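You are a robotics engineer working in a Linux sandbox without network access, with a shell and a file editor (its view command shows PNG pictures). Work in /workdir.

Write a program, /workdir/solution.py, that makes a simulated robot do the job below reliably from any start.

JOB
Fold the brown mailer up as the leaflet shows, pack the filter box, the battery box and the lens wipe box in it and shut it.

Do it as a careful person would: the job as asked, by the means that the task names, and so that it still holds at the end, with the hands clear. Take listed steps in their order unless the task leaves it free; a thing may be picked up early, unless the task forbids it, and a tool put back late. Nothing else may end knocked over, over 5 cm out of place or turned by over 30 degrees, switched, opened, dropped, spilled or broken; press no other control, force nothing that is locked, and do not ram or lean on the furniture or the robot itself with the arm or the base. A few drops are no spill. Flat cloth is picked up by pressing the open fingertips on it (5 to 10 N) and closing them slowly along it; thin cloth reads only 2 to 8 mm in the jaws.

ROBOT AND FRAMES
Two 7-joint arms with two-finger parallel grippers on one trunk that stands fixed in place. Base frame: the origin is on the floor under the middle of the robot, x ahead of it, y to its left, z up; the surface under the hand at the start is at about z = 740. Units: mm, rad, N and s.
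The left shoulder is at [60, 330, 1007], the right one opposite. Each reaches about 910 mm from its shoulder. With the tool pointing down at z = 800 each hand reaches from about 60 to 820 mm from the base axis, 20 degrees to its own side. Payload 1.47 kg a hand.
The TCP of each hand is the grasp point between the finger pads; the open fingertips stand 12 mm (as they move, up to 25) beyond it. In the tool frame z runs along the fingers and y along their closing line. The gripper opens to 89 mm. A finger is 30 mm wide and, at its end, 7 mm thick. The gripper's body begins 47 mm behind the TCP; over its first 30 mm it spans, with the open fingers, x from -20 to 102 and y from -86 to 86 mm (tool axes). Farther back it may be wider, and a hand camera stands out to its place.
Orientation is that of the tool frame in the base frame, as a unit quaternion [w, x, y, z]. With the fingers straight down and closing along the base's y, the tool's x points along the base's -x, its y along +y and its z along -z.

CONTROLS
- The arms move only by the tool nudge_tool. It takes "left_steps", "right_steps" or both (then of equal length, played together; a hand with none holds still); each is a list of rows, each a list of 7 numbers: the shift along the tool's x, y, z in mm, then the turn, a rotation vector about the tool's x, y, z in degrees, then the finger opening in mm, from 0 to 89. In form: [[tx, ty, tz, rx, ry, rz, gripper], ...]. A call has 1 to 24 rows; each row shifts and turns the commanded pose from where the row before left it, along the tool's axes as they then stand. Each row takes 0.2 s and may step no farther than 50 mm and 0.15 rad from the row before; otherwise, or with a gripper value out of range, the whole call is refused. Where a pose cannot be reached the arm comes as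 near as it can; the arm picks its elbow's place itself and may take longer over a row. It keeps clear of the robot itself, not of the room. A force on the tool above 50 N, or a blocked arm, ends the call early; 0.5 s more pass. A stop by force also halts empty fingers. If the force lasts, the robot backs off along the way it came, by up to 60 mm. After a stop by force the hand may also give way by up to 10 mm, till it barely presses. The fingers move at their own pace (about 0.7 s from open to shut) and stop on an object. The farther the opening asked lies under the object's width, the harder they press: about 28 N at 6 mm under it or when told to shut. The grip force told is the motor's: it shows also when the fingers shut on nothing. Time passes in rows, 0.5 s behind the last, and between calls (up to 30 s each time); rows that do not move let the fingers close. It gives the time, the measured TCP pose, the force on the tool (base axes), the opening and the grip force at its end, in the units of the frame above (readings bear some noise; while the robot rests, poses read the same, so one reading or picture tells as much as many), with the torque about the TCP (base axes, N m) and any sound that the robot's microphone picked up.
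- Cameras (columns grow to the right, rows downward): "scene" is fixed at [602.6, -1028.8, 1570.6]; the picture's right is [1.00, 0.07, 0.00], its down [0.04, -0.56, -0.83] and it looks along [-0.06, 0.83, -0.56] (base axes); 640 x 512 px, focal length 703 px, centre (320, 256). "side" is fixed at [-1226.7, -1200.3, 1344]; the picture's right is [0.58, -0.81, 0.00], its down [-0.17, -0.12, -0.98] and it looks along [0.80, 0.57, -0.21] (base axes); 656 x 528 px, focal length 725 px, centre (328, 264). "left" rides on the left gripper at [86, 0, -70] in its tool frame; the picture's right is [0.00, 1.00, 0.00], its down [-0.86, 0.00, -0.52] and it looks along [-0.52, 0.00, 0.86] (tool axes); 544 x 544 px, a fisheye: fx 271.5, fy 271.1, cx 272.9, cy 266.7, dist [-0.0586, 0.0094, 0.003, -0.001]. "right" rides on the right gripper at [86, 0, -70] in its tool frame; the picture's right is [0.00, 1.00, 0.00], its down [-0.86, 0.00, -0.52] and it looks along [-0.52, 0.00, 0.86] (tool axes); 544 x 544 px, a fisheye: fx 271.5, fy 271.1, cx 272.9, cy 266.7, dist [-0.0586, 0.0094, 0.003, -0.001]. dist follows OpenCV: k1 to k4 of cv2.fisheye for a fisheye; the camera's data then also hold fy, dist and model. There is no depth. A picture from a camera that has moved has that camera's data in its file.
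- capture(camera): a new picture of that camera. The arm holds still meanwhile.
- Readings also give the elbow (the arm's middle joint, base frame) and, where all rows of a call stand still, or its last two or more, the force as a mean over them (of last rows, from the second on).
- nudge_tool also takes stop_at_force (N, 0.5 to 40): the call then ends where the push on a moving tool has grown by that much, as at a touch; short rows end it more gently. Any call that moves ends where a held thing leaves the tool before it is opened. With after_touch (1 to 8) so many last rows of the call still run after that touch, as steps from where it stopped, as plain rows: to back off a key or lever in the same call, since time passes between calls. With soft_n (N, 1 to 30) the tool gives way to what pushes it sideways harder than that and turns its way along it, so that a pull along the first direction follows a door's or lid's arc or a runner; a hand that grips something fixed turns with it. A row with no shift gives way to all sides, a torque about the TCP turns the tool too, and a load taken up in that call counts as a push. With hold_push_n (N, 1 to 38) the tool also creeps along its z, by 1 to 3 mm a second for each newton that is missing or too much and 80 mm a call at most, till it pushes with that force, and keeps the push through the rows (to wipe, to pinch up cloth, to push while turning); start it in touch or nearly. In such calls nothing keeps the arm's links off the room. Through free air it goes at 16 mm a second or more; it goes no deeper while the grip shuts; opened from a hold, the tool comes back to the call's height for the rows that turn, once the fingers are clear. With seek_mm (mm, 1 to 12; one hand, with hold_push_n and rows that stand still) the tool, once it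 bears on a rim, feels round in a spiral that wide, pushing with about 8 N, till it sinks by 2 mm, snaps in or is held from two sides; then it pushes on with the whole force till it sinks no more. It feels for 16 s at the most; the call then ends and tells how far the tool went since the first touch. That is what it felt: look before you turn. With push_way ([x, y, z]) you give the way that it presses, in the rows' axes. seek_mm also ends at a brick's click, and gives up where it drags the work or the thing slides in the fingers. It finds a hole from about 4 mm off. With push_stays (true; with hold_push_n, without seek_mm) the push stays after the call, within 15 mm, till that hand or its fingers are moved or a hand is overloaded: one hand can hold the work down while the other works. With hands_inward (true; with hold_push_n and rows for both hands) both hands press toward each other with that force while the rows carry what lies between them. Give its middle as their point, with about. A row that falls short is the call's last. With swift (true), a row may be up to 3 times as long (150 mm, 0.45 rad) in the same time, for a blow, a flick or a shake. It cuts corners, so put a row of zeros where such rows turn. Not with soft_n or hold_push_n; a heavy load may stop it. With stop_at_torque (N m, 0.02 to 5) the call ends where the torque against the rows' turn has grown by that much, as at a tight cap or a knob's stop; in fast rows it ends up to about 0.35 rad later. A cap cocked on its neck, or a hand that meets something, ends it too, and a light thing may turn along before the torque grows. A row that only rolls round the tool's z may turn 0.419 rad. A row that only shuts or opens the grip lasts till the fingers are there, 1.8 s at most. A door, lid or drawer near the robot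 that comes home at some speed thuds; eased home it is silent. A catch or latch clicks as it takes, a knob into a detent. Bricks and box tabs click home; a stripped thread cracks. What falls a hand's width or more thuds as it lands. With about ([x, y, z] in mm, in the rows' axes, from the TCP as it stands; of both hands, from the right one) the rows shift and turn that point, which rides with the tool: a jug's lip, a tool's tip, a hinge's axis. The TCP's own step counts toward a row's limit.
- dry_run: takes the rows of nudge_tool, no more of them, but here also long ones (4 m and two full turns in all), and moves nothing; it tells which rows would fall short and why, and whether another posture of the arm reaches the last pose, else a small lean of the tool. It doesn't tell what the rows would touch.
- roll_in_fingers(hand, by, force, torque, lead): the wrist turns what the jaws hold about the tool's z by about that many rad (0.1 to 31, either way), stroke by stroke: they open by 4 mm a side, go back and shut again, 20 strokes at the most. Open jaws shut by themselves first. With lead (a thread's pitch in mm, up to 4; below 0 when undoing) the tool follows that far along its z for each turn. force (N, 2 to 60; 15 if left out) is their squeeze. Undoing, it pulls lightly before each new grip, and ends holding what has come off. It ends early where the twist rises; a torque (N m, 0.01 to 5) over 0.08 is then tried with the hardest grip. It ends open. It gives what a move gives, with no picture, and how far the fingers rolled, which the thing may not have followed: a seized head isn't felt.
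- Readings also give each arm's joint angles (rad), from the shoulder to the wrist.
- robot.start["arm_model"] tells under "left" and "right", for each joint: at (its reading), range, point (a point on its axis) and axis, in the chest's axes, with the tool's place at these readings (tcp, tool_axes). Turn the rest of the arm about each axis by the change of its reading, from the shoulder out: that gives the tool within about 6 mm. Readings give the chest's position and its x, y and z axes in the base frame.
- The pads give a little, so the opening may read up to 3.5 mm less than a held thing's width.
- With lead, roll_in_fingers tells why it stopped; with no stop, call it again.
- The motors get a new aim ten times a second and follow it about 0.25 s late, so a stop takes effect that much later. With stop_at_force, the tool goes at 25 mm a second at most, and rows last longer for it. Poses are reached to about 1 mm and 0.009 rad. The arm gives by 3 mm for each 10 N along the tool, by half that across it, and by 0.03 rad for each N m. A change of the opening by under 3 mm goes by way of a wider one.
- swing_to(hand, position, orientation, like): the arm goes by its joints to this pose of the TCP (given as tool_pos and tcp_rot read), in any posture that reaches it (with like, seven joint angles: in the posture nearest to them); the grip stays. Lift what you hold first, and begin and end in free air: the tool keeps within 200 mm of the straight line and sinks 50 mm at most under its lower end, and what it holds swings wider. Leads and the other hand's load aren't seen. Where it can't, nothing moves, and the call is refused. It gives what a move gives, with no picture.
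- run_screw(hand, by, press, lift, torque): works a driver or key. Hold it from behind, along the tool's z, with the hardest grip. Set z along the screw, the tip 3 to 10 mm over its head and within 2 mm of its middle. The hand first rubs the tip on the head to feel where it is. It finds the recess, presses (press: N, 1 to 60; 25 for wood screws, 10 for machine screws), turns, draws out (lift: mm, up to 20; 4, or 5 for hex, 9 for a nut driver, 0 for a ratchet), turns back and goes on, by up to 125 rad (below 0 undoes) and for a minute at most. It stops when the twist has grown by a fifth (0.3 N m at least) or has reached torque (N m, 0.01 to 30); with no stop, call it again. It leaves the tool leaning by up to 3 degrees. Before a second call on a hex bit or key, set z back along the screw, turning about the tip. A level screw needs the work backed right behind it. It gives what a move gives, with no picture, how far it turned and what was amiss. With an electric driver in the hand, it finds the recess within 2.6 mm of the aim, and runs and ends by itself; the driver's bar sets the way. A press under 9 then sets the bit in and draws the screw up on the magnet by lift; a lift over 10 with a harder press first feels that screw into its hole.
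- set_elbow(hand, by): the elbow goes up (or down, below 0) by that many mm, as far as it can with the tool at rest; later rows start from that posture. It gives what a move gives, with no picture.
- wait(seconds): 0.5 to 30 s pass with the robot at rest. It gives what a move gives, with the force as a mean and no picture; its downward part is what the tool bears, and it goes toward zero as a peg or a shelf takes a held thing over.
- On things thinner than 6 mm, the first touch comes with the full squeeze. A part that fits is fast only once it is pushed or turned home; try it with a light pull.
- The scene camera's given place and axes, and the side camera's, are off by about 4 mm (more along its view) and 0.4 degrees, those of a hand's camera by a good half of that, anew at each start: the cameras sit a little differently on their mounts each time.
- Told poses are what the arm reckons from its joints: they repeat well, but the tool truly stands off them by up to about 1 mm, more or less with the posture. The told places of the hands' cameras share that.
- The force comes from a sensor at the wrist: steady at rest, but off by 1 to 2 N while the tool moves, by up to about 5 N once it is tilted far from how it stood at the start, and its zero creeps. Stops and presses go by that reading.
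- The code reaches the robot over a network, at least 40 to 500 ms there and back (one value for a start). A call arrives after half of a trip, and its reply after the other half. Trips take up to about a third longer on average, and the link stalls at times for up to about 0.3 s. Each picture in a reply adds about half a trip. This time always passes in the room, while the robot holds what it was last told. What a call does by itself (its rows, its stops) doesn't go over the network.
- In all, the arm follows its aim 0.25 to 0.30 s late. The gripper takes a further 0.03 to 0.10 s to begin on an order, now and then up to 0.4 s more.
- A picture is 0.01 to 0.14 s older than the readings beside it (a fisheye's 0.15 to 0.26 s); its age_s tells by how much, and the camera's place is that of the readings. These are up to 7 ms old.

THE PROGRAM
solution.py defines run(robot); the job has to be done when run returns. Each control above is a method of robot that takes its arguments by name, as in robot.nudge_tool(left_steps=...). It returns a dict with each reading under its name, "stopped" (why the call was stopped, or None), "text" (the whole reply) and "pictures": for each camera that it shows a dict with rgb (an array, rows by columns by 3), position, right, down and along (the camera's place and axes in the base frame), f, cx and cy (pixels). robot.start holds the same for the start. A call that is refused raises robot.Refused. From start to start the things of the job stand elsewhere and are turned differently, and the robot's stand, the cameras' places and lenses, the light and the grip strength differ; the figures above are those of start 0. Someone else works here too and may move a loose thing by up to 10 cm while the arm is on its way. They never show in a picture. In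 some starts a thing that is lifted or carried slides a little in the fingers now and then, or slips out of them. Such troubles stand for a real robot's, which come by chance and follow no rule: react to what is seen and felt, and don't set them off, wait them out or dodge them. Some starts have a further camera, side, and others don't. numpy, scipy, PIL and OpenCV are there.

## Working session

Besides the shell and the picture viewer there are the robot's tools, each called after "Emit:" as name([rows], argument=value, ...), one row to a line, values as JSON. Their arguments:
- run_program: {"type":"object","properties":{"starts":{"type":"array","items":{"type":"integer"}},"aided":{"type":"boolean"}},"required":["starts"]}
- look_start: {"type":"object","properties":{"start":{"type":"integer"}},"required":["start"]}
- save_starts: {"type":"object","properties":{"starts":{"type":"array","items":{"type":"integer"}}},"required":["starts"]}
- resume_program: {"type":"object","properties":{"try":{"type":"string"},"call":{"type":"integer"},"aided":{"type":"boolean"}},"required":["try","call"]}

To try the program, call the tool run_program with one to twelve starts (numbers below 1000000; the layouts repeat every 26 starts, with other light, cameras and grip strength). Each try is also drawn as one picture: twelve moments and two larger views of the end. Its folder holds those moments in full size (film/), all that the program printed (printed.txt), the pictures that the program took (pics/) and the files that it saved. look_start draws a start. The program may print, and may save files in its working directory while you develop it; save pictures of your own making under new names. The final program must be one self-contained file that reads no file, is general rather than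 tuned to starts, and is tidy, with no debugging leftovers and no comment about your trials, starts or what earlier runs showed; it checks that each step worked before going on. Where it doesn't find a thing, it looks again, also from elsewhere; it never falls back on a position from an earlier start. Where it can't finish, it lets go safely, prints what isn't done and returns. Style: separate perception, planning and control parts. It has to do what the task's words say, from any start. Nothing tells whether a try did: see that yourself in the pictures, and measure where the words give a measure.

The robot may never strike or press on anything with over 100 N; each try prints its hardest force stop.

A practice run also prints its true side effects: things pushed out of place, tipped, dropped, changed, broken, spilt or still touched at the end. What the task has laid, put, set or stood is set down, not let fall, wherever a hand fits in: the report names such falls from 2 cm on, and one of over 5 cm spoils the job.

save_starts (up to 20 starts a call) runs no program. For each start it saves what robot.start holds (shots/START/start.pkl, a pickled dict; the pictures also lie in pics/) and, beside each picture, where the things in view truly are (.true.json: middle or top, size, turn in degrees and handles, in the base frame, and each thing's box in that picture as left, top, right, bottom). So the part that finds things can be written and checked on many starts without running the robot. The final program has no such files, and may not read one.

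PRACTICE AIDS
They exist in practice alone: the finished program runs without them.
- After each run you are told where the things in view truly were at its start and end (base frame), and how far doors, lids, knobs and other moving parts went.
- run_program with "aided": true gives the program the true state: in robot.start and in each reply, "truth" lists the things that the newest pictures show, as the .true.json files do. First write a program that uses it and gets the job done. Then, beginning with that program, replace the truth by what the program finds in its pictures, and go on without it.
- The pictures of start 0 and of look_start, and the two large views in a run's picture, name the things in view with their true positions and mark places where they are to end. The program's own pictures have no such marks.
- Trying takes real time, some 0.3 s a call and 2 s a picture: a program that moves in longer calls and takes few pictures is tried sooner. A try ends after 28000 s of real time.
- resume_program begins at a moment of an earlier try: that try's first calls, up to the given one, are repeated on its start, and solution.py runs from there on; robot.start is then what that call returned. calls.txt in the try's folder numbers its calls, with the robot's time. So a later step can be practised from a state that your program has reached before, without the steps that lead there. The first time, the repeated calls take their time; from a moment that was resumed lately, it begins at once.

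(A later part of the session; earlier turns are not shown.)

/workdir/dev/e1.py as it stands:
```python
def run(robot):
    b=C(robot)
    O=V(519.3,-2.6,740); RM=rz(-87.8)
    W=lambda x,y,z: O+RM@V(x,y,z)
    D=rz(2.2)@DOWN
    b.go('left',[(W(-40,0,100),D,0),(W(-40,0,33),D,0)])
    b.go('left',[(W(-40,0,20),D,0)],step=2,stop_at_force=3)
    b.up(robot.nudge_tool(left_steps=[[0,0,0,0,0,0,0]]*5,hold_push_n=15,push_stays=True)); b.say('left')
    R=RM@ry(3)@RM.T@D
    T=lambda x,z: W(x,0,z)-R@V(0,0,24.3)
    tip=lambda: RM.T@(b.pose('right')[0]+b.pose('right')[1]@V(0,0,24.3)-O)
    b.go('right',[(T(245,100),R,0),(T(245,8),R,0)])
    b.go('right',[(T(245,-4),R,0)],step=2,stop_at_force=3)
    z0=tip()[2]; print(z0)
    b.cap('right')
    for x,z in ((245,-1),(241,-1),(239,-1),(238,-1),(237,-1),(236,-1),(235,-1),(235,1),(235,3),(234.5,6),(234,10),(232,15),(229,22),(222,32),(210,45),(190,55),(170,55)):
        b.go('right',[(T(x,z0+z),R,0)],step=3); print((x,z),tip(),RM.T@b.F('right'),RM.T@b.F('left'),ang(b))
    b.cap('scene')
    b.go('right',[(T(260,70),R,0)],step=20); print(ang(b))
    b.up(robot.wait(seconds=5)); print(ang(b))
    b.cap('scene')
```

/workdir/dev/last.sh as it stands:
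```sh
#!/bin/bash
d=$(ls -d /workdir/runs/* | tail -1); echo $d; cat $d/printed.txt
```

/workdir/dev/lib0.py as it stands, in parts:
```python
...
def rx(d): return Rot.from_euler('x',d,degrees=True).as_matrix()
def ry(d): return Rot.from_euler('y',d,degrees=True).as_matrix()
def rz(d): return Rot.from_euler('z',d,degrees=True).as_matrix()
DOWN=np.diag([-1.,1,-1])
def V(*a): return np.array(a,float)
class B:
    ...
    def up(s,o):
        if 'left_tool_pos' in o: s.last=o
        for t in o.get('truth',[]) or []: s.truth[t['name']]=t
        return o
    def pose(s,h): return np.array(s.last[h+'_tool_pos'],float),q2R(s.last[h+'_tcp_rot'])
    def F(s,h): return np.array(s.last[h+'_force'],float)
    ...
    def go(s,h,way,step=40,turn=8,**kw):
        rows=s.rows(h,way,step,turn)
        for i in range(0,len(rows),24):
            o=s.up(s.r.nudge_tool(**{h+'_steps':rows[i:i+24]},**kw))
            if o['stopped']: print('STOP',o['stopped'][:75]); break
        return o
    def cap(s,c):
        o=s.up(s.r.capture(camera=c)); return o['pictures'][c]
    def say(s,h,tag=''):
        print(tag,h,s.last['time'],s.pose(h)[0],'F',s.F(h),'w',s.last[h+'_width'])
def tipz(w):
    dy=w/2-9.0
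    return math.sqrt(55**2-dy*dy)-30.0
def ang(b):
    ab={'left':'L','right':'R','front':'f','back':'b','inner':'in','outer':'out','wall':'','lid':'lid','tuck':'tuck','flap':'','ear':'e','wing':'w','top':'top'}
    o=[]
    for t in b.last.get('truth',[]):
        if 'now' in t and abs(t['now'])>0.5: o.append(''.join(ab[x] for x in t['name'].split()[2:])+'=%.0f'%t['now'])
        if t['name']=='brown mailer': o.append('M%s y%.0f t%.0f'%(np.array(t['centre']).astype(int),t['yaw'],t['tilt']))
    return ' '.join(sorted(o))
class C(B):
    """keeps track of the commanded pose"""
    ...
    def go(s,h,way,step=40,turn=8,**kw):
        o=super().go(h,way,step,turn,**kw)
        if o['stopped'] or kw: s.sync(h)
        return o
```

Emit:
run_program(starts=[8], aided=true)

```text
start 8: the program ran to its end; ended at 36 s after 27 calls; force stops 0; side effects: spares box is still touched; picture: runs/008_start8/film.png
truly, at the start (base frame, mm): brown mailer middle [519.0, -3.0, 741.0], turned -88.0 degrees; filter box middle [422.0, 283.0, 748.0], turned 164.0 degrees; brown mailer inside top [523.0, -2.0, 743.0], turned -88.0 degrees; battery box middle [412.0, -294.0, 751.0], turned -157.0 degrees; lens wipe box middle [686.0, -254.0, 749.0], turned 56.0 degrees; brown mailer right inner wall middle [526.0, -202.0, 741.0], turned to 0.0 degrees (shut 90.0, open 0.0); brown mailer right wall top middle [525.0, -167.0, 741.0], turned to 0.0 degrees (shut 90.0, open 0.0); brown mailer right front ear middle [432.0, -128.0, 741.0], turned to -0.0 degrees (shut 90.0, open 0.0); brown mailer right outer wall middle [524.0, -133.0, 741.0], turned to 0.0 degrees (shut 90.0, open 0.0); brown mailer right back ear middle [615.0, -122.0, 741.0], turned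 to 0.0 degrees (shut 90.0, open 0.0); brown mailer left front ear middle [423.0, 116.0, 741.0], turned to -0.0 degrees (shut 90.0, open 0.0); brown mailer front wall middle [426.0, -6.0, 741.0], turned to 0.0 degrees (shut 90.0, open 0.0); brown mailer left outer wall middle [515.0, 127.0, 741.0], turned to 0.0 degrees (shut 90.0, open 0.0); brown mailer left wall top middle [513.0, 162.0, 741.0], turned to 0.0 degrees (shut 90.0, open 0.0); brown mailer left inner wall middle [512.0, 196.0, 741.0], turned to 0.0 degrees (shut 90.0, open 0.0); brown mailer right lid wing middle [708.0, -106.0, 741.0], turned to 0.0 degrees (shut 90.0, open 0.0)
truly, at the end (base frame, mm): brown mailer middle [520.0, -3.0, 741.0], turned -88.0 degrees; filter box middle [422.0, 283.0, 748.0], turned 164.0 degrees; brown mailer inside top [524.0, -3.0, 743.0], turned -88.0 degrees; battery box middle [412.0, -294.0, 751.0], turned -157.0 degrees; lens wipe box middle [686.0, -254.0, 749.0], turned 56.0 degrees; brown mailer left outer wall middle [516.0, 127.0, 741.0], turned to 0.0 degrees (shut 90.0, open 0.0); brown mailer back wall middle [613.0, 0.0, 741.0], turned to 0.0 degrees (shut 90.0, open 0.0); brown mailer front wall middle [428.0, -7.0, 742.0], turned to 0.0 degrees (shut 90.0, open 0.0); brown mailer right inner wall middle [527.0, -202.0, 742.0], turned to -0.0 degrees (shut 90.0, open 0.0); brown mailer left back ear middle [608.0, 122.0, 742.0], turned to 0.0 degrees (shut 90.0, open 0.0); brown mailer left front ear middle [424.0, 116.0, 742.0], turned to 0.0 degrees (shut 90.0, open 0.0); brown mailer left wall top middle [514.0, 161.0, 742.0], turned to -0.0 degrees (shut 90.0, open 0.0); brown mailer right wall top middle [526.0, -168.0, 742.0], turned to -0.0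 degrees (shut 90.0, open 0.0); brown mailer right outer wall middle [525.0, -133.0, 741.0], turned to 0.0 degrees (shut 90.0, open 0.0); brown mailer left inner wall middle [513.0, 196.0, 742.0], turned to -0.0 degrees (shut 90.0, open 0.0); brown mailer right back ear middle [616.0, -122.0, 742.0], turned to 0.0 degrees (shut 90.0, open 0.0)
truly, parts that move: brown mailer right inner wall turns from 90 (shut) to 0 (open) degrees: 0 at the start, 0 to 0 on the way, -0 at the end; brown mailer right wall top turns from 90 (shut) to 0 (open) degrees: 0 at the start, 0 to 0 on the way, -0 at the end; brown mailer right front ear turns from 90 (shut) to 0 (open) degrees: -0 at the start, -0 to -0 on the way, 0 at the end; brown mailer right outer wall turns from 90 (shut) to 0 (open) degrees: 0 at the start, 0 to 0 on the way, 0 at the end; brown mailer right back ear turns from 90 (shut) to 0 (open) degrees: 0 at the start, 0 to 0 on the way, 0 at the end; brown mailer left front ear turns from 90 (shut) to 0 (open) degrees: -0 at the start, -0 to -0 on the way, 0 at the end; brown mailer front wall turns from 90 (shut) to 0 (open) degrees: 0 at the start, 0 to 0 on the way, 0 at the end; brown mailer left outer wall turns from 90 (shut) to 0 (open) degrees: 0 at the start, 0 to 0 on the way, 0 at the end
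STOP stopped in row 5 (left hand): the force on the tool changed by as much as w
 left 5.5 [519.1  36.4 766.8] F [-4.3  3.4 14.7] w 0.0
STOP stopped in row 6 (right hand): the force on the tool changed by as much as 
0.4279684284144879
(245, -1) [244.9   0.1   0.2] [-0.1 -0.8  2.5] [-3.5 -3.7 14.3] M[520  -3 741] y-88 t0
(241, -1) [241.7   0.3   0.1] [ 0.9 -0.3  2.3] [-3.3 -3.6 14.6] M[520  -3 741] y-88 t0
(239, -1) [239.5   0.6   0.2] [0.9 0.4 2.6] [-3.4 -3.6 14.6] M[520  -3 741] y-88 t0
(238, -1) [238.5   0.5   0.2] [ 1.3 -0.3  3. ] [-3.3 -3.6 14.4] M[520  -3 741] y-88 t0
(237, -1) [237.7   0.2   0.1] [0.8 1.  2.5] [-3.3 -3.7 14.3] M[520  -3 741] y-88 t0
(236, -1) [236.7   0.4   0.2] [ 1.6 -0.1  2.9] [-3.3 -3.4 14.1] M[520  -3 741] y-88 t0
(235, -1) [235.9   0.4   0.2] [ 1.4 -0.2  2.9] [-3.4 -3.6 14. ] M[520  -3 741] y-88 t0
(235, 1) [235.4   0.5   0.4] [ 0.2  0.4 -0.6] [-3.7 -3.9 15. ] M[520  -3 741] y-88 t0
(235, 3) [235.7  -0.    3. ] [-0.2  0.2  0. ] [-3.4 -3.5 14.3] M[520  -3 741] y-88 t0
(234.5, 6) [234.9   0.3   6. ] [-0.3  0.6 -0.4] [-3.5 -3.6 14.5] M[520  -3 741] y-88 t0
(234, 10) [234.3   0.9   9.8] [-0.1  0.4  0.1] [-3.4 -3.5 14.4] M[520  -3 741] y-88 t0
(232, 15) [232.5   0.3  15.1] [-0.2  0.6  0.4] [-3.  -3.4 14.2] M[520  -3 741] y-88 t0
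(229, 22) [228.9   0.1  22.4] [-0.2  0.1 -0.4] [-3.1 -3.6 14.2] M[520  -3 741] y-88 t0
(222, 32) [222.4   0.7  31.7] [-0.1  0.   0.2] [-3.  -3.5 14.1] M[520  -3 741] y-88 t0
(210, 45) [210.2   0.7  45. ] [-0.2  0.2 -0.1] [-2.7 -3.5 14.2] M[520  -3 741] y-88 t0
(190, 55) [190.    0.4  54.8] [-0.1  0.4  0. ] [-2.  -3.1 14. ] M[520  -3 741] y-88 t0
(170, 55) [170.4   0.1  55.5] [-0.6 -0.1  0. ] [-2.5 -4.1 15.3] M[520  -3 741] y-88 t0
M[520  -3 741] y-88 t0
M[520  -3 741] y-88 t0
```

```bash
cd /workdir; python3 - <<'E'
s=open('dev/e1.py').read()
i=s.index("    for x,z in ((245"); j=s.index("    b.cap('scene')")
s=s[:i]+'''    def st(x,z):
        b.go('right',[(T(x,z0+z),R,0)],step=3); print((x,z),tip(),RM.T@b.F('right'),RM.T@b.F('left'),ang(b))
    st(245,-1); st(237,-1); x=237
    while x>220 and (RM.T@b.F('right'))[0]<6:
        x-=1; st(x,-1)
    b.cap('right')
    for dx,z in ((0,1),(0,3),(.5,6),(1,10),(3,15),(6,22),(13,32),(25,45),(45,55),(65,55)): st(x-dx,z)
'''+s[j:]
open('dev/e1.py','w').write(s)
E
cat dev/lib0.py dev/e1.py > solution.py
```

```text
(no output)
```

Emit:
run_program(starts=[8], aided=true)

```text
start 8: the program ran to its end; ended at 46 s after 40 calls; force stops 0; side effects: spares box is still touched; picture: runs/009_start8/film.png
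truly, at the start (base frame, mm): brown mailer middle [519.0, -3.0, 741.0], turned -88.0 degrees; filter box middle [422.0, 283.0, 748.0], turned 164.0 degrees; brown mailer inside top [523.0, -2.0, 743.0], turned -88.0 degrees; battery box middle [412.0, -294.0, 751.0], turned -157.0 degrees; lens wipe box middle [686.0, -254.0, 749.0], turned 56.0 degrees; brown mailer right inner wall middle [526.0, -202.0, 741.0], turned to 0.0 degrees (shut 90.0, open 0.0); brown mailer right wall top middle [525.0, -167.0, 741.0], turned to 0.0 degrees (shut 90.0, open 0.0); brown mailer right front ear middle [432.0, -128.0, 741.0], turned to -0.0 degrees (shut 90.0, open 0.0); brown mailer right outer wall middle [524.0, -133.0, 741.0], turned to 0.0 degrees (shut 90.0, open 0.0); brown mailer right back ear middle [615.0, -122.0, 741.0], turned to 0.0 degrees (shut 90.0, open 0.0); brown mailer left front ear middle [423.0, 116.0, 741.0], turned to -0.0 degrees (shut 90.0, open 0.0); brown mailer front wall middle [426.0, -6.0, 741.0], turned to 0.0 degrees (shut 90.0, open 0.0); brown mailer left outer wall middle [515.0, 127.0, 741.0], turned to 0.0 degrees (shut 90.0, open 0.0); brown mailer left wall top middle [513.0, 162.0, 741.0], turned to 0.0 degrees (shut 90.0, open 0.0); brown mailer left inner wall middle [512.0, 196.0, 741.0], turned to 0.0 degrees (shut 90.0, open 0.0); brown mailer right lid wing middle [708.0, -106.0, 741.0], turned to 0.0 degrees (shut 90.0, open 0.0)
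truly, at the end (base frame, mm): brown mailer middle [520.0, -3.0, 741.0], turned -88.0 degrees; filter box middle [422.0, 283.0, 748.0], turned 164.0 degrees; brown mailer inside top [524.0, -3.0, 743.0], turned -88.0 degrees; battery box middle [412.0, -294.0, 751.0], turned -157.0 degrees; lens wipe box middle [686.0, -254.0, 749.0], turned 56.0 degrees; brown mailer left outer wall middle [516.0, 127.0, 741.0], turned to 0.0 degrees (shut 90.0, open 0.0); brown mailer back wall middle [613.0, 0.0, 742.0], turned to 0.0 degrees (shut 90.0, open 0.0); brown mailer front wall middle [427.0, -6.0, 742.0], turned to 0.0 degrees (shut 90.0, open 0.0); brown mailer right inner wall middle [527.0, -202.0, 742.0], turned to 0.0 degrees (shut 90.0, open 0.0); brown mailer left back ear middle [607.0, 122.0, 742.0], turned to 0.0 degrees (shut 90.0, open 0.0); brown mailer left front ear middle [424.0, 116.0, 742.0], turned to 0.0 degrees (shut 90.0, open 0.0); brown mailer left wall top middle [514.0, 162.0, 742.0], turned to -0.0 degrees (shut 90.0, open 0.0); brown mailer right wall top middle [526.0, -168.0, 742.0], turned to -0.0 degrees (shut 90.0, open 0.0); brown mailer right outer wall middle [525.0, -133.0, 741.0], turned to 0.0 degrees (shut 90.0, open 0.0); brown mailer left inner wall middle [513.0, 196.0, 742.0], turned to -0.0 degrees (shut 90.0, open 0.0); brown mailer right back ear middle [616.0, -122.0, 742.0], turned to 0.0 degrees (shut 90.0, open 0.0)
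truly, parts that move: brown mailer right inner wall turns from 90 (shut) to 0 (open) degrees: 0 at the start, 0 to 0 on the way, 0 at the end; brown mailer right wall top turns from 90 (shut) to 0 (open) degrees: 0 at the start, 0 to 0 on the way, -0 at the end; brown mailer right front ear turns from 90 (shut) to 0 (open) degrees: -0 at the start, -0 to -0 on the way, 0 at the end; brown mailer right outer wall turns from 90 (shut) to 0 (open) degrees: 0 at the start, 0 to 0 on the way, 0 at the end; brown mailer right back ear turns from 90 (shut) to 0 (open) degrees: 0 at the start, 0 to 0 on the way, 0 at the end; brown mailer left front ear turns from 90 (shut) to 0 (open) degrees: -0 at the start, -0 to -0 on the way, 0 at the end; brown mailer front wall turns from 90 (shut) to 0 (open) degrees: 0 at the start, 0 to 0 on the way, 0 at the end; brown mailer left outer wall turns from 90 (shut) to 0 (open) degrees: 0 at the start, 0 to 0 on the way, 0 at the end
.9  2.1] [-3.8 -4.4 14.6] M[520  -3 741] y-88 t0
(237, -1) [236.7   0.6   0.1] [0.  0.  1.8] [-3.8 -4.3 14.4] M[520  -3 741] y-88 t0
(236, -1) [236.3   0.3   0.1] [0.8 1.1 2.4] [-3.7 -4.3 14.4] M[520  -3 741] y-88 t0
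(235, -1) [235.    0.2   0.3] [1.5 0.  3. ] [-3.7 -4.2 14.4] M[520  -3 741] y-88 t0
(234, -1) [235.1   0.2   0.3] [ 2.6 -0.2  3.3] [-3.7 -4.2 14.2] M[520  -3 741] y-88 t0
(233, -1) [234.9   0.2   0.3] [3.3 0.4 3.1] [-3.8 -4.1 14.3] M[520  -3 741] y-88 t0
(232, -1) [233.2   0.4   1.7] [ 3.7 -1.8  7.5] [-3.6 -3.8 13.8] M[520  -3 741] y-88 t0
(231, -1) [232.6   0.7   2. ] [ 4.1 -1.6  7.9] [-3.6 -3.9 14.2] M[520  -3 741] y-88 t0
(230, -1) [232.3   0.8   2. ] [ 3.6 -1.4  8. ] [-3.8 -3.9 14.4] M[520  -3 741] y-88 t0
(229, -1) [230.7   1.    2.7] [ 3.8 -0.6  8.3] [-3.6 -3.9 14.4] M[520  -3 741] y-88 t0
(228, -1) [229.6   1.6   2.6] [4.4 0.2 8.9] [-3.7 -3.9 14.4] M[520  -3 741] y-88 t0
(227, -1) [228.5   1.6   2.4] [ 4.1 -1.3 10. ] [-3.5 -3.6 14.2] M[520  -3 741] y-88 t0
(226, -1) [227.4   1.7   2.8] [ 3.6 -0.   9.3] [-3.4 -3.7 14.1] M[520  -3 741] y-88 t0
(225, -1) [226.5   1.9   2.8] [ 3.1 -0.4  8.8] [-3.3 -3.8 14.4] M[520  -3 741] y-88 t0
(224, -1) [225.6   1.9   2.7] [ 3.7 -0.2  9.1] [-3.4 -3.8 14.3] M[520  -3 741] y-88 t0
(223, -1) [224.7   1.8   2.7] [4.4 0.1 8.8] [-3.4 -3.7 14.3] M[520  -3 741] y-88 t0
(222, -1) [224.    1.9   3. ] [4.1 0.2 8.9] [-3.3 -3.7 14.3] M[520  -3 741] y-88 t0
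(221, -1) [222.9   2.1   2.9] [ 4.1 -0.1  8.5] [-3.3 -3.7 14.2] M[520  -3 741] y-88 t0
(220, -1) [222.3   2.1   2.9] [4.1 0.  9.1] [-3.2 -3.6 14.3] M[520  -3 741] y-88 t0
(220, 1) [221.2   1.9   2.8] [2.3 1.7 5.4] [-3.3 -3.7 14.2] M[520  -3 741] y-88 t0
(220, 3) [219.5   0.2   3. ] [0.1 0.9 1.7] [-3.3 -3.8 14.4] M[520  -3 741] y-88 t0
(219.5, 6) [218.7  -0.1   5.6] [-0.6  0.2  0.1] [-3.2 -3.8 14. ] M[520  -3 741] y-88 t0
(219, 10) [219.    1.1   9.6] [ 0.   0.2 -0.4] [-3.  -3.7 14.2] M[520  -3 741] y-88 t0
(217, 15) [216.2   0.4  14.9] [ 0.1 -0.  -0.1] [-2.9 -3.3 13.9] M[520  -3 741] y-88 t0
(214, 22) [213.6   0.6  21.9] [-0.4  0.4 -0.1] [-3.2 -3.4 14.2] M[520  -3 741] y-88 t0
(207, 32) [206.6   0.5  31.2] [-0.1  0.1  0.2] [-3.4 -3.6 14.3] M[520  -3 741] y-88 t0
(195, 45) [194.6   0.4  44.6] [-0.3  0.1 -0.3] [-3.  -3.4 13.5] M[520  -3 741] y-88 t0
(175, 55) [174.    0.3  54.8] [-0.4  0.   0. ] [-2.8 -4.1 15.4] M[520  -3 741] y-88 t0
(155, 55) [154.1  -0.   55.3] [-0.  -0.2  0.2] [-2.9 -4.1 15.1] M[520  -3 741] y-88 t0
M[520  -3 741] y-88 t0
M[520  -3 741] y-88 t0
```

```bash
cd /workdir; cat > dev/e1.py <<'E'
def run(robot):
    b=C(robot)
    O=V(519.3,-2.6,740); RM=rz(-87.8)
    W=lambda x,y,z: O+RM@V(x,y,z)
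    D=rz(2.2)@DOWN
    b.go('left',[(W(-60,0,100),D,0),(W(-60,0,33),D,0)])
    b.go('left',[(W(-60,0,20),D,0)],step=2,stop_at_force=3)
    b.up(robot.nudge_tool(left_steps=[[0,0,0,0,0,0,0]]*5,hold_push_n=20,push_stays=True)); b.say('left')
    R=RM@ry(8)@RM.T@D
    G=60; off=V(0,-G/2,tipz(G))
    T=lambda x,z: W(x,0,z)-R@off
    tip=lambda: RM.T@(b.pose('right')[0]+b.pose('right')[1]@off-O)
    b.go('right',[(T(240,100),R,G),(T(240,8),R,G)])
    b.go('right',[(T(240,-4),R,G)],step=2,stop_at_force=3)
    z0=tip()[2]; print(z0)
    def st(x,z):
        b.go('right',[(T(x,z0+z),R,G)],step=3); print((x,z),tip(),RM.T@b.F('right'),b.last['right_width'],ang(b))
    st(240,-.7); st(234,-.7); x=234
    while x>224 and (RM.T@b.F('right'))[0]<6:
        x-=1; st(x,-.7)
    b.cap('right')
    for dx,z in ((0,1),(0,3),(.5,6),(1,10),(3,15),(6,22),(13,32),(25,45),(45,55)): st(x-dx,z)
    b.cap('scene')
    b.go('right',[(T(260,120),R,G)],step=20); print(ang(b))
    b.up(robot.wait(seconds=5)); print(ang(b))
    b.cap('scene')
E
cat dev/lib0.py dev/e1.py > solution.py
```

```text
(no output)
```

Emit:
run_program(starts=[8], aided=true)

```text
start 8: the program ran to its end; ended at 38 s after 31 calls; force stops 0; side effects: spares box is still touched; picture: runs/010_start8/film.png
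truly, at the start (base frame, mm): brown mailer middle [519.0, -3.0, 741.0], turned -88.0 degrees; filter box middle [422.0, 283.0, 748.0], turned 164.0 degrees; brown mailer inside top [523.0, -2.0, 743.0], turned -88.0 degrees; battery box middle [412.0, -294.0, 751.0], turned -157.0 degrees; lens wipe box middle [686.0, -254.0, 749.0], turned 56.0 degrees; brown mailer right inner wall middle [526.0, -202.0, 741.0], turned to 0.0 degrees (shut 90.0, open 0.0); brown mailer right wall top middle [525.0, -167.0, 741.0], turned to 0.0 degrees (shut 90.0, open 0.0); brown mailer right front ear middle [432.0, -128.0, 741.0], turned to -0.0 degrees (shut 90.0, open 0.0); brown mailer right outer wall middle [524.0, -133.0, 741.0], turned to 0.0 degrees (shut 90.0, open 0.0); brown mailer right back ear middle [615.0, -122.0, 741.0], turned to 0.0 degrees (shut 90.0, open 0.0); brown mailer left front ear middle [423.0, 116.0, 741.0], turned to -0.0 degrees (shut 90.0, open 0.0); brown mailer front wall middle [426.0, -6.0, 741.0], turned to 0.0 degrees (shut 90.0, open 0.0); brown mailer left outer wall middle [515.0, 127.0, 741.0], turned to 0.0 degrees (shut 90.0, open 0.0); brown mailer left wall top middle [513.0, 162.0, 741.0], turned to 0.0 degrees (shut 90.0, open 0.0); brown mailer left inner wall middle [512.0, 196.0, 741.0], turned to 0.0 degrees (shut 90.0, open 0.0); brown mailer right lid wing middle [708.0, -106.0, 741.0], turned to 0.0 degrees (shut 90.0, open 0.0)
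truly, at the end (base frame, mm): brown mailer middle [521.0, -3.0, 741.0], turned -88.0 degrees; filter box middle [422.0, 283.0, 748.0], turned 164.0 degrees; brown mailer inside top [525.0, -3.0, 743.0], turned -88.0 degrees; battery box middle [412.0, -294.0, 751.0], turned -157.0 degrees; lens wipe box middle [686.0, -254.0, 749.0], turned 56.0 degrees; brown mailer left outer wall middle [516.0, 127.0, 742.0], turned to 0.0 degrees (shut 90.0, open 0.0); brown mailer left wall top middle [515.0, 162.0, 742.0], turned to -0.0 degrees (shut 90.0, open 0.0); brown mailer back wall middle [614.0, 0.0, 741.0], turned to 0.0 degrees (shut 90.0, open 0.0); brown mailer left back ear middle [608.0, 122.0, 742.0], turned to 0.0 degrees (shut 90.0, open 0.0); brown mailer front wall middle [428.0, -6.0, 742.0], turned to 0.0 degrees (shut 90.0, open 0.0); brown mailer left front ear middle [425.0, 116.0, 742.0], turned to 0.0 degrees (shut 90.0, open 0.0); brown mailer right inner wall middle [527.0, -197.0, 759.0], turned to 34.9 degrees (shut 90.0, open 0.0); brown mailer left inner wall middle [514.0, 196.0, 742.0], turned to -0.0 degrees (shut 90.0, open 0.0); brown mailer right wall top middle [526.0, -168.0, 742.0], turned to 0.2 degrees (shut 90.0, open 0.0); brown mailer right outer wall middle [525.0, -133.0, 742.0], turned to 0.0 degrees (shut 90.0, open 0.0); brown mailer left lid wing middle [702.0, 114.0, 741.0], turned to 0.0 degrees (shut 90.0, open 0.0)
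truly, parts that move: brown mailer right inner wall turns from 90 (shut) to 0 (open) degrees: 0 at the start, 0 to 75.1 on the way, 34.9 at the end; brown mailer right wall top turns from 90 (shut) to 0 (open) degrees: 0 at the start, 0 to 14 on the way, 0.2 at the end; brown mailer right front ear turns from 90 (shut) to 0 (open) degrees: -0 at the start, -0 to -0 on the way, -0 at the end; brown mailer right outer wall turns from 90 (shut) to 0 (open) degrees: 0 at the start, -0.1 to 0.1 on the way, 0 at the end; brown mailer right back ear turns from 90 (shut) to 0 (open) degrees: 0 at the start, 0 to 0 on the way, 0 at the end; brown mailer left front ear turns from 90 (shut) to 0 (open) degrees: -0 at the start, -0 to -0 on the way, 0 at the end; brown mailer front wall turns from 90 (shut) to 0 (open) degrees: 0 at the start, 0 to 0 on the way, 0 at the end; brown mailer left outer wall turns from 90 (shut) to 0 (open) degrees: 0 at the start, 0 to 0 on the way, 0 at the end
STOP stopped in row 5 (left hand): the force on the tool changed by as much as w
 left 5.7 [518.7  56.3 766.7] F [-5.9  4.7 19.2] w 0.0
STOP stopped in row 6 (right hand): the force on the tool changed by as much as 
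0.8905033696054263
(240, -0.7) [240.3  -0.1   0.8] [ 0.1 -0.9  2. ] 60.1 M[520  -3 741] y-88 t0
(234, -0.7) [234.9   0.2   0.7] [1.  0.2 1.8] 60.4 M[520  -3 741] y-88 t0
(233, -0.7) [233.6   0.6   0.8] [ 0.5 -0.3  2.6] 60.4 M[520  -3 741] y-88 t0
(232, -0.7) [232.6   0.4   0.9] [ 1.3 -0.6  2.5] 60.4 M[520  -3 741] y-88 t0
(231, -0.7) [231.6   0.7   0.7] [ 0.8 -0.4  2.7] 60.4 M[520  -3 741] y-88 t0
(230, -0.7) [230.3   0.4   0.8] [0.9 0.2 2.2] 60.4 M[520  -3 741] y-88 t0
(229, -0.7) [229.2   0.5   0.8] [0.8 0.1 2.6] 60.4 M[520  -3 741] y-88 t0
(228, -0.7) [228.9   0.4   0.8] [1.4 1.7 1.9] 60.4 M[520  -3 741] y-88 t0
(227, -0.7) [228.8   0.5   0.8] [2.4 0.2 2.6] 60.7 M[520  -3 741] y-88 t0
(226, -0.7) [228.7   0.3   0.7] [3.2 1.6 0.9] 60.7 M[520  -3 741] y-88 t0
(225, -0.7) [228.4   0.2   0.6] [5.3 0.4 1.1] 61.1 M[520  -3 741] y-88 t0
(224, -0.7) [228.2   0.1   0.4] [6.6 0.7 1.5] 61.1 M[520  -3 741] y-88 t0
(224, 1) [228.    0.1   1.7] [ 6.6  1.  -0.1] 61.1 M[520  -3 741] y-88 t0
(224, 3) [228.1   0.1   3. ] [ 6.5  1.1 -0.3] 61.1 M[520  -3 741] y-88 t0 Rin=1 Rtop=1
(223.5, 6) [227.7   0.4   7.3] [ 6.8  1.1 -0.2] 61.1 M[520  -3 741] y-88 t0 Rin=3 Rtop=3
(223, 10) [227.2   0.2  10.4] [7.2 1.1 0. ] 61.1 M[520  -3 741] y-88 t0 Rin=4 Rtop=4
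(221, 15) [226.    0.3  15.7] [ 7.9 -0.2  0.9] 61.7 M[520  -3 741] y-88 t0 Rin=7 Rtop=7
(218, 22) [223.6   0.1  22.5] [ 8.7 -0.4  1.9] 61.7 M[520  -3 741] y-88 t0 Rin=10 Rtop=10
(211, 32) [217.6   0.4  34.1] [10.7 -1.1  4.2] 62.4 M[521  -3 741] y-88 t0 Rin=18 Rtop=14
(199, 45) [203.6   0.5  49.6] [ 8.1 -0.5  7.7] 62.0 M[521  -3 741] y-88 t0 Rin=41 Rtop=11
(179, 55) [179.6   0.7  59.4] [ 2.3 -0.3  6.6] 60.7 M[521  -3 741] y-88 t0 Rin=75 Rtop=5
M[521  -3 741] y-88 t0 Rin=35
M[521  -3 741] y-88 t0 Rin=35
```

```bash
cd /workdir; cat >> dev/lib0.py <<'E'
def a1(b,n):
    for t in b.last.get('truth',[]):
        if t['name']=='brown mailer '+n: return t['now']
E
cat > dev/e1.py <<'E'
def run(robot):
    b=C(robot)
    O=V(519.3,-2.6,740); RM=rz(-87.8)
    W=lambda x,y,z: O+RM@V(x,y,z)
    D=rz(2.2)@DOWN
    b.go('left',[(W(-135,0,100),D,0),(W(-135,0,33),D,0)])
    b.go('left',[(W(-135,0,20),D,0)],step=2,stop_at_force=3)
    b.up(robot.nudge_tool(left_steps=[[0,0,0,0,0,0,0]]*5,hold_push_n=20,push_stays=True)); b.say('left')
    R=RM@rx(8)@RM.T@rz(-90)@D
    G=70; off=V(0,-G/2,tipz(G))
    print(RM.T@R)
    T=lambda y,z: W(45,y,z)-R@off
    tip=lambda: RM.T@(b.pose('right')[0]+b.pose('right')[1]@off-O)
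    b.go('right',[(T(-132,100),R,G),(T(-132,8),R,G)])
    b.go('right',[(T(-132,-4),R,G)],step=2,stop_at_force=3)
    z0=tip()[2]; print(z0)
    b.cap('right')
    def st(y,z,step=3):
        b.go('right',[(T(y,z0+z),R,G)],step=step); print((round(y),round(z)),tip()[1:],(RM.T@b.F('right'))[1:],a1(b,'front wall'))
    def arc(a,r,step=10): st(-61.5-r*math.cos(math.radians(a)),r*math.sin(math.radians(a)),step)
    st(-132,-.7); st(-119,-.7)
    for a in (5,15,30,45): arc(a,57,4)
    def rel():
        b.up(robot.wait(seconds=0.5)); f=(RM.T@b.F('right'))[1:]
        st(-135,55,25); b.up(robot.wait(seconds=0.5)); print('   rest',a1(b,'front wall'),f-(RM.T@b.F('right'))[1:])
    arc(60,54); arc(75,50); rel()
    st(-130,20,25); arc(70,45); arc(90,45); rel()
    st(-125,25,25); arc(90,45); arc(110,45); rel()
    b.up(robot.wait(seconds=20)); print('   rest',a1(b,'front wall'))
    arc(90,45); arc(125,45); rel()
    arc(90,45); arc(125,45); b.up(robot.wait(seconds=10)); rel()
    arc(90,45); arc(120,45); arc(145,45); arc(120,45); rel()
    b.cap('scene')
    st(-135,80,25); st(-10,80,25);st(-10,60,25)
    b.go('right',[(T(-65,100),R,G)]); b.go('right',[(T(-60,45),R,G)])
    for y in (-100,-130,-145,-155,-165,-175): st(y,45-max(0,-y-140),10)
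    st(-175,100,20); print('   rest',a1(b,'front wall'),ang(b))
    b.cap('scene')
E
cat dev/lib0.py dev/e1.py > solution.py
```

```text
(no output)
```

Emit:
run_program(starts=[8], aided=true)

```text
start 8: the program ran to its end; ended at 107 s after 62 calls; force stops 0; side effects: spares box left side is still touched; picture: runs/011_start8/film.png
truly, at the start (base frame, mm): brown mailer middle [519.0, -3.0, 741.0], turned -88.0 degrees; filter box middle [422.0, 283.0, 748.0], turned 164.0 degrees; brown mailer inside top [523.0, -2.0, 743.0], turned -88.0 degrees; battery box middle [412.0, -294.0, 751.0], turned -157.0 degrees; lens wipe box middle [686.0, -254.0, 749.0], turned 56.0 degrees; brown mailer right inner wall middle [526.0, -202.0, 741.0], turned to 0.0 degrees (shut 90.0, open 0.0); brown mailer right wall top middle [525.0, -167.0, 741.0], turned to 0.0 degrees (shut 90.0, open 0.0); brown mailer right front ear middle [432.0, -128.0, 741.0], turned to -0.0 degrees (shut 90.0, open 0.0); brown mailer right outer wall middle [524.0, -133.0, 741.0], turned to 0.0 degrees (shut 90.0, open 0.0); brown mailer right back ear middle [615.0, -122.0, 741.0], turned to 0.0 degrees (shut 90.0, open 0.0); brown mailer left front ear middle [423.0, 116.0, 741.0], turned to -0.0 degrees (shut 90.0, open 0.0); brown mailer front wall middle [426.0, -6.0, 741.0], turned to 0.0 degrees (shut 90.0, open 0.0); brown mailer left outer wall middle [515.0, 127.0, 741.0], turned to 0.0 degrees (shut 90.0, open 0.0); brown mailer left wall top middle [513.0, 162.0, 741.0], turned to 0.0 degrees (shut 90.0, open 0.0); brown mailer left inner wall middle [512.0, 196.0, 741.0], turned to 0.0 degrees (shut 90.0, open 0.0); brown mailer right lid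 wing middle [708.0, -106.0, 741.0], turned to 0.0 degrees (shut 90.0, open 0.0)
truly, at the end (base frame, mm): brown mailer middle [524.0, -4.0, 741.0], turned -87.0 degrees; filter box middle [422.0, 283.0, 748.0], turned 164.0 degrees; brown mailer inside top [528.0, -4.0, 743.0], turned -87.0 degrees; battery box middle [412.0, -294.0, 751.0], turned -157.0 degrees; lens wipe box middle [686.0, -254.0, 749.0], turned 56.0 degrees; brown mailer left outer wall middle [518.0, 126.0, 741.0], turned to -0.1 degrees (shut 90.0, open 0.0); brown mailer left wall top middle [517.0, 161.0, 741.0], turned to 0.6 degrees (shut 90.0, open 0.0); brown mailer left inner wall middle [515.0, 195.0, 742.0], turned to -0.0 degrees (shut 90.0, open 0.0); brown mailer left front ear middle [427.0, 114.0, 742.0], turned to 0.4 degrees (shut 90.0, open 0.0); brown mailer left back ear middle [610.0, 122.0, 742.0], turned to 0.5 degrees (shut 90.0, open 0.0); brown mailer front wall middle [432.0, -8.0, 742.0], turned to 1.1 degrees (shut 90.0, open 0.0); brown mailer right front ear middle [438.0, -131.0, 742.0], turned to -0.0 degrees (shut 90.0, open 0.0); brown mailer back wall middle [617.0, 0.0, 742.0], turned to 0.0 degrees (shut 90.0, open 0.0); brown mailer left lid wing middle [704.0, 115.0, 742.0], turned to 0.4 degrees (shut 90.0, open 0.0); brown mailer right outer wall middle [530.0, -134.0, 742.0], turned to -0.0 degrees (shut 90.0, open 0.0); brown mailer right wall top middle [532.0, -169.0, 742.0], turned to -0.0 degrees (shut 90.0, open 0.0)
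truly, parts that move: brown mailer right inner wall turns from 90 (shut) to 0 (open) degrees: 0 at the start, 0 to 0 on the way, 0 at the end; brown mailer right wall top turns from 90 (shut) to 0 (open) degrees: 0 at the start, 0 to 0 on the way, -0 at the end; brown mailer right front ear turns from 90 (shut) to 0 (open) degrees: -0 at the start, -0 to -0 on the way, -0 at the end; brown mailer right outer wall turns from 90 (shut) to 0 (open) degrees: 0 at the start, 0 to 0 on the way, -0 at the end; brown mailer right back ear turns from 90 (shut) to 0 (open) degrees: 0 at the start, 0 to 0 on the way, -0 at the end; brown mailer left front ear turns from 90 (shut) to 0 (open) degrees: -0 at the start, -0 to 0.4 on the way, 0.4 at the end; brown mailer front wall turns from 90 (shut) to 0 (open) degrees: 0 at the start, 0 to 2 on the way, 1.1 at the end; brown mailer left outer wall turns from 90 (shut) to 0 (open) degrees: 0 at the start, -0.1 to 0.5 on the way, -0.1 at the end
STOP stopped in row 5 (left hand): the force on the tool changed by as much as w
 left 5.8 [515.  132.  766.7] F [-7.7  3.9 20.4] w 0.0
[[-1.  -0.   0. ]
 [-0.   1.   0.1]
 [-0.   0.1 -1. ]]
STOP stopped in row 5 (right hand): the force on the tool changed by as much as 
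1.2439850369912622
(-132, -1) [-131.9    1.4] [0.4 1. ] 0.0
(-119, -1) [-120.4    1.1] [-3.2  2.3] 0.0
(-118, 5) [-119.2    4.9] [-2.1 -1.4] 2.0
(-117, 15) [-115.7   16.1] [ 0.6 -0.3] 1.2
(-111, 28) [-110.6   29.1] [ 0.2 -0.4] 1.2
(-102, 40) [-101.5   42. ] [ 0.3 -0.3] 1.2
(-88, 47) [-87.6  47.7] [ 0.3 -0.1] 1.2
(-74, 48) [-73.6  49.2] [0.4 0.1] 1.2
(-135, 55) [-134.7   56. ] [-0.1 -0.4] 1.2
   rest 1.2 [-0.4  0.1]
(-130, 20) [-129.8   20.9] [ 0.2 -0.1] 1.2
(-77, 42) [-75.8  43.2] [ 0.4 -0.2] 1.2
(-62, 45) [-60.6  45.3] [ 0.4 -0.3] 1.2
(-135, 55) [-133.9   55.7] [-0.1 -0.3] 1.2
   rest 1.2 [0.1 0.3]
(-125, 25) [-124.    25.5] [ 0.3 -0.2] 1.2
(-62, 45) [-60.5  45.5] [0.5 0.1] 1.1
(-46, 42) [-45.4  43.1] [0.  0.1] 1.1
(-135, 55) [-134.2   56.2] [ 0.1 -0.1] 1.1
   rest 1.1 [0.3 0. ]
   rest 1.1
(-62, 45) [-60.8  45.6] [0.1 0.5] 1.1
(-36, 37) [-35.5  36.7] [ 0.2 -0.2] 1.1
(-135, 55) [-134.7   56.7] [0.8 0.6] 1.1
   rest 1.1 [-0.  0.]
(-62, 45) [-61.5  46. ] [-0.1 -0.1] 1.1
(-36, 37) [-36.1  37.5] [ 0.3 -0.1] 1.1
(-135, 55) [-135.2   56.9] [ 0.6 -0.1] 1.1
   rest 1.1 [ 0.3 -0.3]
(-62, 45) [-61.7  46. ] [ 0.5 -0.3] 1.1
(-39, 39) [-39.3  39.7] [ 0.7 -0.2] 1.1
(-25, 26) [-25.7  26.8] [ 0.6 -0.1] 1.1
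(-39, 39) [-39.4  39.8] [ 0.5 -0.4] 1.1
(-135, 55) [-135.6   56.6] [ 0.4 -0.3] 1.1
   rest 1.1 [0. 0.]
(-135, 80) [-135.    81.7] [0.2 0.1] 1.1
(-10, 80) [-9.4 81.1] [0.4 0.4] 1.1
(-10, 60) [-10.2  61.3] [-0.   0.1] 1.1
(-100, 45) [-100.7   46.5] [ 0.4 -0.2] 1.1
(-130, 45) [-130.3   46.7] [ 0.6 -0.3] 1.1
(-145, 40) [-145.3   41.9] [ 0.3 -0.2] 1.1
(-155, 30) [-155.1   31.2] [ 0.4 -0.3] 1.1
(-165, 20) [-164.9   21.4] [0.2 0.2] 1.1
(-175, 10) [-175.3   11.2] [0.4 0.2] 1.1
(-175, 100) [-175.   101.3] [ 0.8 -0.1] 1.1
   rest 1.1 Ltop=1 M[524  -4 741] y-87 t0 f=1
```

```bash
cd /workdir; dev/last.sh | head -22
```

```text
/workdir/runs/011_start8
STOP stopped in row 5 (left hand): the force on the tool changed by as much as w
 left 5.8 [515.  132.  766.7] F [-7.7  3.9 20.4] w 0.0
[[-1.  -0.   0. ]
 [-0.   1.   0.1]
 [-0.   0.1 -1. ]]
STOP stopped in row 5 (right hand): the force on the tool changed by as much as 
1.2439850369912622
(-132, -1) [-131.9    1.4] [0.4 1. ] 0.0
(-119, -1) [-120.4    1.1] [-3.2  2.3] 0.0
(-118, 5) [-119.2    4.9] [-2.1 -1.4] 2.0
(-117, 15) [-115.7   16.1] [ 0.6 -0.3] 1.2
(-111, 28) [-110.6   29.1] [ 0.2 -0.4] 1.2
(-102, 40) [-101.5   42. ] [ 0.3 -0.3] 1.2
(-88, 47) [-87.6  47.7] [ 0.3 -0.1] 1.2
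(-74, 48) [-73.6  49.2] [0.4 0.1] 1.2
(-135, 55) [-134.7   56. ] [-0.1 -0.4] 1.2
   rest 1.2 [-0.4  0.1]
(-130, 20) [-129.8   20.9] [ 0.2 -0.1] 1.2
(-77, 42) [-75.8  43.2] [ 0.4 -0.2] 1.2
(-62, 45) [-60.6  45.3] [ 0.4 -0.3] 1.2
(-135, 55) [-133.9   55.7] [-0.1 -0.3] 1.2
```

```bash
cd /workdir; python3 - <<'E'
s=open('dev/e1.py').read()
s=s.replace("""    b.go('left',[(W(-135,0,100),D,0),(W(-135,0,33),D,0)])
    b.go('left',[(W(-135,0,20),D,0)],step=2,stop_at_force=3)""","""    DL=RM@rx(-25)@RM.T@rz(90)@D
    b.go('left',[(W(0,55,150),rz(90)@D,0),(W(0,55,33),DL,0)])
    b.go('left',[(W(0,55,15),DL,0)],step=2,stop_at_force=3)""").replace("W(45,y,z)","W(30,y,z)").replace("G=70","G=40")
s=s.replace("    def rel():","    if a1(b,'front wall')<20: return\n    def rel():")
s=s.replace("st(-135,80,25); st(-10,80,25);st(-10,60,25)","st(-135,80,25); st(-35,80,25)").replace("    b.go('right',[(T(-65,100),R,G)]); b.go('right',[(T(-60,45),R,G)])\n","    st(-55,80,25); st(-62,45,10)\n")
s=s.replace("(-100,-130,-145,-155,-165,-175): st(y,45-max(0,-y-140),10)","(-100,-120,-135,-145,-150): st(y,45-max(0,-y-120),10)")
s=s.replace("st(-175,100,20)","st(-150,100,20)")
open('dev/e1.py','w').write(s)
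E
cat dev/lib0.py dev/e1.py > solution.py
```

```text
(no output)
```

Emit:
run_program(starts=[8], aided=true)

```text
start 8: the program ran to its end; ended at 107 s after 60 calls; force stops 0; side effects: spares box is still touched; picture: runs/012_start8/film.png
truly, at the start (base frame, mm): brown mailer middle [519.0, -3.0, 741.0], turned -88.0 degrees; filter box middle [422.0, 283.0, 748.0], turned 164.0 degrees; brown mailer inside top [523.0, -2.0, 743.0], turned -88.0 degrees; battery box middle [412.0, -294.0, 751.0], turned -157.0 degrees; lens wipe box middle [686.0, -254.0, 749.0], turned 56.0 degrees; brown mailer right inner wall middle [526.0, -202.0, 741.0], turned to 0.0 degrees (shut 90.0, open 0.0); brown mailer right wall top middle [525.0, -167.0, 741.0], turned to 0.0 degrees (shut 90.0, open 0.0); brown mailer right front ear middle [432.0, -128.0, 741.0], turned to -0.0 degrees (shut 90.0, open 0.0); brown mailer right outer wall middle [524.0, -133.0, 741.0], turned to 0.0 degrees (shut 90.0, open 0.0); brown mailer right back ear middle [615.0, -122.0, 741.0], turned to 0.0 degrees (shut 90.0, open 0.0); brown mailer left front ear middle [423.0, 116.0, 741.0], turned to -0.0 degrees (shut 90.0, open 0.0); brown mailer front wall middle [426.0, -6.0, 741.0], turned to 0.0 degrees (shut 90.0, open 0.0); brown mailer left outer wall middle [515.0, 127.0, 741.0], turned to 0.0 degrees (shut 90.0, open 0.0); brown mailer left wall top middle [513.0, 162.0, 741.0], turned to 0.0 degrees (shut 90.0, open 0.0); brown mailer left inner wall middle [512.0, 196.0, 741.0], turned to 0.0 degrees (shut 90.0, open 0.0); brown mailer right lid wing middle [708.0, -106.0, 741.0], turned to 0.0 degrees (shut 90.0, open 0.0)
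truly, at the end (base frame, mm): brown mailer middle [519.0, -4.0, 741.0], turned -88.0 degrees; filter box middle [422.0, 283.0, 748.0], turned 164.0 degrees; brown mailer inside top [523.0, -4.0, 743.0], turned -88.0 degrees; battery box middle [412.0, -294.0, 751.0], turned -157.0 degrees; lens wipe box middle [686.0, -254.0, 749.0], turned 56.0 degrees; brown mailer back wall middle [612.0, 0.0, 742.0], turned to 0.1 degrees (shut 90.0, open 0.0); brown mailer front wall middle [437.0, -8.0, 765.0], turned to 47.5 degrees (shut 90.0, open 0.0); brown mailer right back ear middle [616.0, -123.0, 742.0], turned to 0.1 degrees (shut 90.0, open 0.0); brown mailer left back ear middle [606.0, 122.0, 742.0], turned to 0.1 degrees (shut 90.0, open 0.0); brown mailer lid middle [703.0, 4.0, 742.0], turned to -0.1 degrees (shut 90.0, open 0.0); brown mailer right outer wall middle [525.0, -134.0, 742.0], turned to 0.1 degrees (shut 90.0, open 0.0); brown mailer left outer wall middle [514.0, 126.0, 742.0], turned to 0.1 degrees (shut 90.0, open 0.0); brown mailer right front ear middle [442.0, -130.0, 764.0], turned to -0.8 degrees (shut 90.0, open 0.0); brown mailer right lid wing middle [709.0, -107.0, 742.0], turned to 0.0 degrees (shut 90.0, open 0.0); brown mailer left lid wing middle [700.0, 114.0, 742.0], turned to -0.0 degrees (shut 90.0, open 0.0); brown mailer right wall top middle [526.0, -169.0, 742.0], turned to -0.0 degrees (shut 90.0, open 0.0)
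truly, parts that move: brown mailer right inner wall turns from 90 (shut) to 0 (open) degrees: 0 at the start, 0 to 0 on the way, 0 at the end; brown mailer right wall top turns from 90 (shut) to 0 (open) degrees: 0 at the start, 0 to 0 on the way, -0 at the end; brown mailer right front ear turns from 90 (shut) to 0 (open) degrees: -0 at the start, -4.9 to -0 on the way, -0.8 at the end; brown mailer right outer wall turns from 90 (shut) to 0 (open) degrees: 0 at the start, 0 to 0.5 on the way, 0.1 at the end; brown mailer right back ear turns from 90 (shut) to 0 (open) degrees: 0 at the start, 0 to 0.1 on the way, 0.1 at the end; brown mailer left front ear turns from 90 (shut) to 0 (open) degrees: -0 at the start, -4.9 to -0 on the way, -0.8 at the end; brown mailer front wall turns from 90 (shut) to 0 (open) degrees: 0 at the start, 0 to 137.7 on the way, 47.5 at the end; brown mailer left outer wall turns from 90 (shut) to 0 (open) degrees: 0 at the start, 0 to 0.5 on the way, 0.1 at the end
STOP stopped in row 7 (left hand): the force on the tool changed by as much as w
 left 8.0 [574.9  -1.5 765.4] F [ 3.2  3.4 19.3] w 0.0
[[-1.  -0.   0. ]
 [-0.   1.   0.1]
 [-0.   0.1 -1. ]]
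STOP stopped in row 5 (right hand): the force on the tool changed by as much as 
1.1985918819526662
(-132, -1) [-132.3    1.3] [0.6 2.1] -0.0
(-119, -1) [-123.4    1.3] [-6.8  4.8] -0.0
(-118, 5) [-122.8    4.4] [-6.9 -0.5] 2.7
(-117, 15) [-121.5   13.1] [-7.7 -1.4] 8.0
(-111, 28) [-118.3   26.2] [-11.3  -0.3] 12.7
(-102, 40) [-107.9   39.7] [-9.8  2.7] 37.5
(-88, 47) [-94.8  51.4] [-14.8  14.3] 53.1
(-74, 48) [-77.7  60.7] [-13.   26.6] 71.1
(-135, 55) [-135.2   55.4] [-0.2 -0.4] 35.3
   rest 35.3 [-12.   27.2]
(-130, 20) [-129.7   20.1] [ 0.3 -0.1] 35.3
(-77, 42) [-77.6  42.8] [-2.7  0.7] 72.0
(-62, 45) [-64.   45.9] [-4.6  1.6] 86.3
(-135, 55) [-134.9   55.2] [-0.   0.2] 43.7
   rest 43.7 [-2.9  1.4]
(-125, 25) [-125.2   25.9] [ 0.5 -0.4] 43.7
(-62, 45) [-63.6  44.9] [-3.9 -0.7] 86.7
(-46, 42) [-48.4  43. ] [-4.6  0. ] 106.7
(-135, 55) [-135.1   55.2] [0.4 0.1] 55.0
   rest 55.0 [-4.3  0. ]
   rest 54.9
(-62, 45) [-62.7  46.3] [-2.4  1.1] 88.6
(-36, 37) [-38.   38.1] [-4.1  1.2] 122.6
(-135, 55) [-136.   56.] [ 0.4 -0.1] 64.0
   rest 64.0 [-3.9  0.8]
(-62, 45) [-63.2  46.2] [-1.5 -0.3] 88.4
(-36, 37) [-38.1  38.2] [-3.6  0.8] 122.0
(-135, 55) [-136.    55.7] [0.3 0.2] 65.5
   rest 65.5 [-3.8  1. ]
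(-62, 45) [-62.9  46.5] [-1.  0.] 88.5
(-39, 39) [-41.1  40.3] [-2.6 -0.2] 117.5
(-25, 26) [-27.8  31.3] [-12.4  10.7] 137.7
(-39, 39) [-41.1  40.7] [-1.6  0.3] 117.5
(-135, 55) [-136.5   56.3] [0.4 0. ] 67.4
   rest 67.4 [-2.  -0.1]
(-135, 80) [-136.    81.9] [ 0.4 -0.1] 67.4
(-35, 80) [-36.2  82. ] [ 0.4 -0.3] 67.4
(-55, 80) [-56.6  82.1] [0.2 0. ] 67.4
(-62, 45) [-63.2  46.5] [0.7 0. ] 67.4
(-100, 45) [-101.8   47.1] [0.7 0.7] 43.9
(-120, 45) [-121.7   45.8] [0. 0.] 58.8
(-135, 30) [-136.2   31.2] [0.9 1.1] 44.1
(-145, 20) [-145.2   21.1] [1.3 0.8] 28.7
(-150, 15) [-149.4   16.1] [3.3 0.5] 21.7
(-150, 100) [-151.2  101.1] [0.3 0.2] 47.5
   rest 47.5 M[519  -4 741] y-88 t0 Rfe=-1 f=48
```

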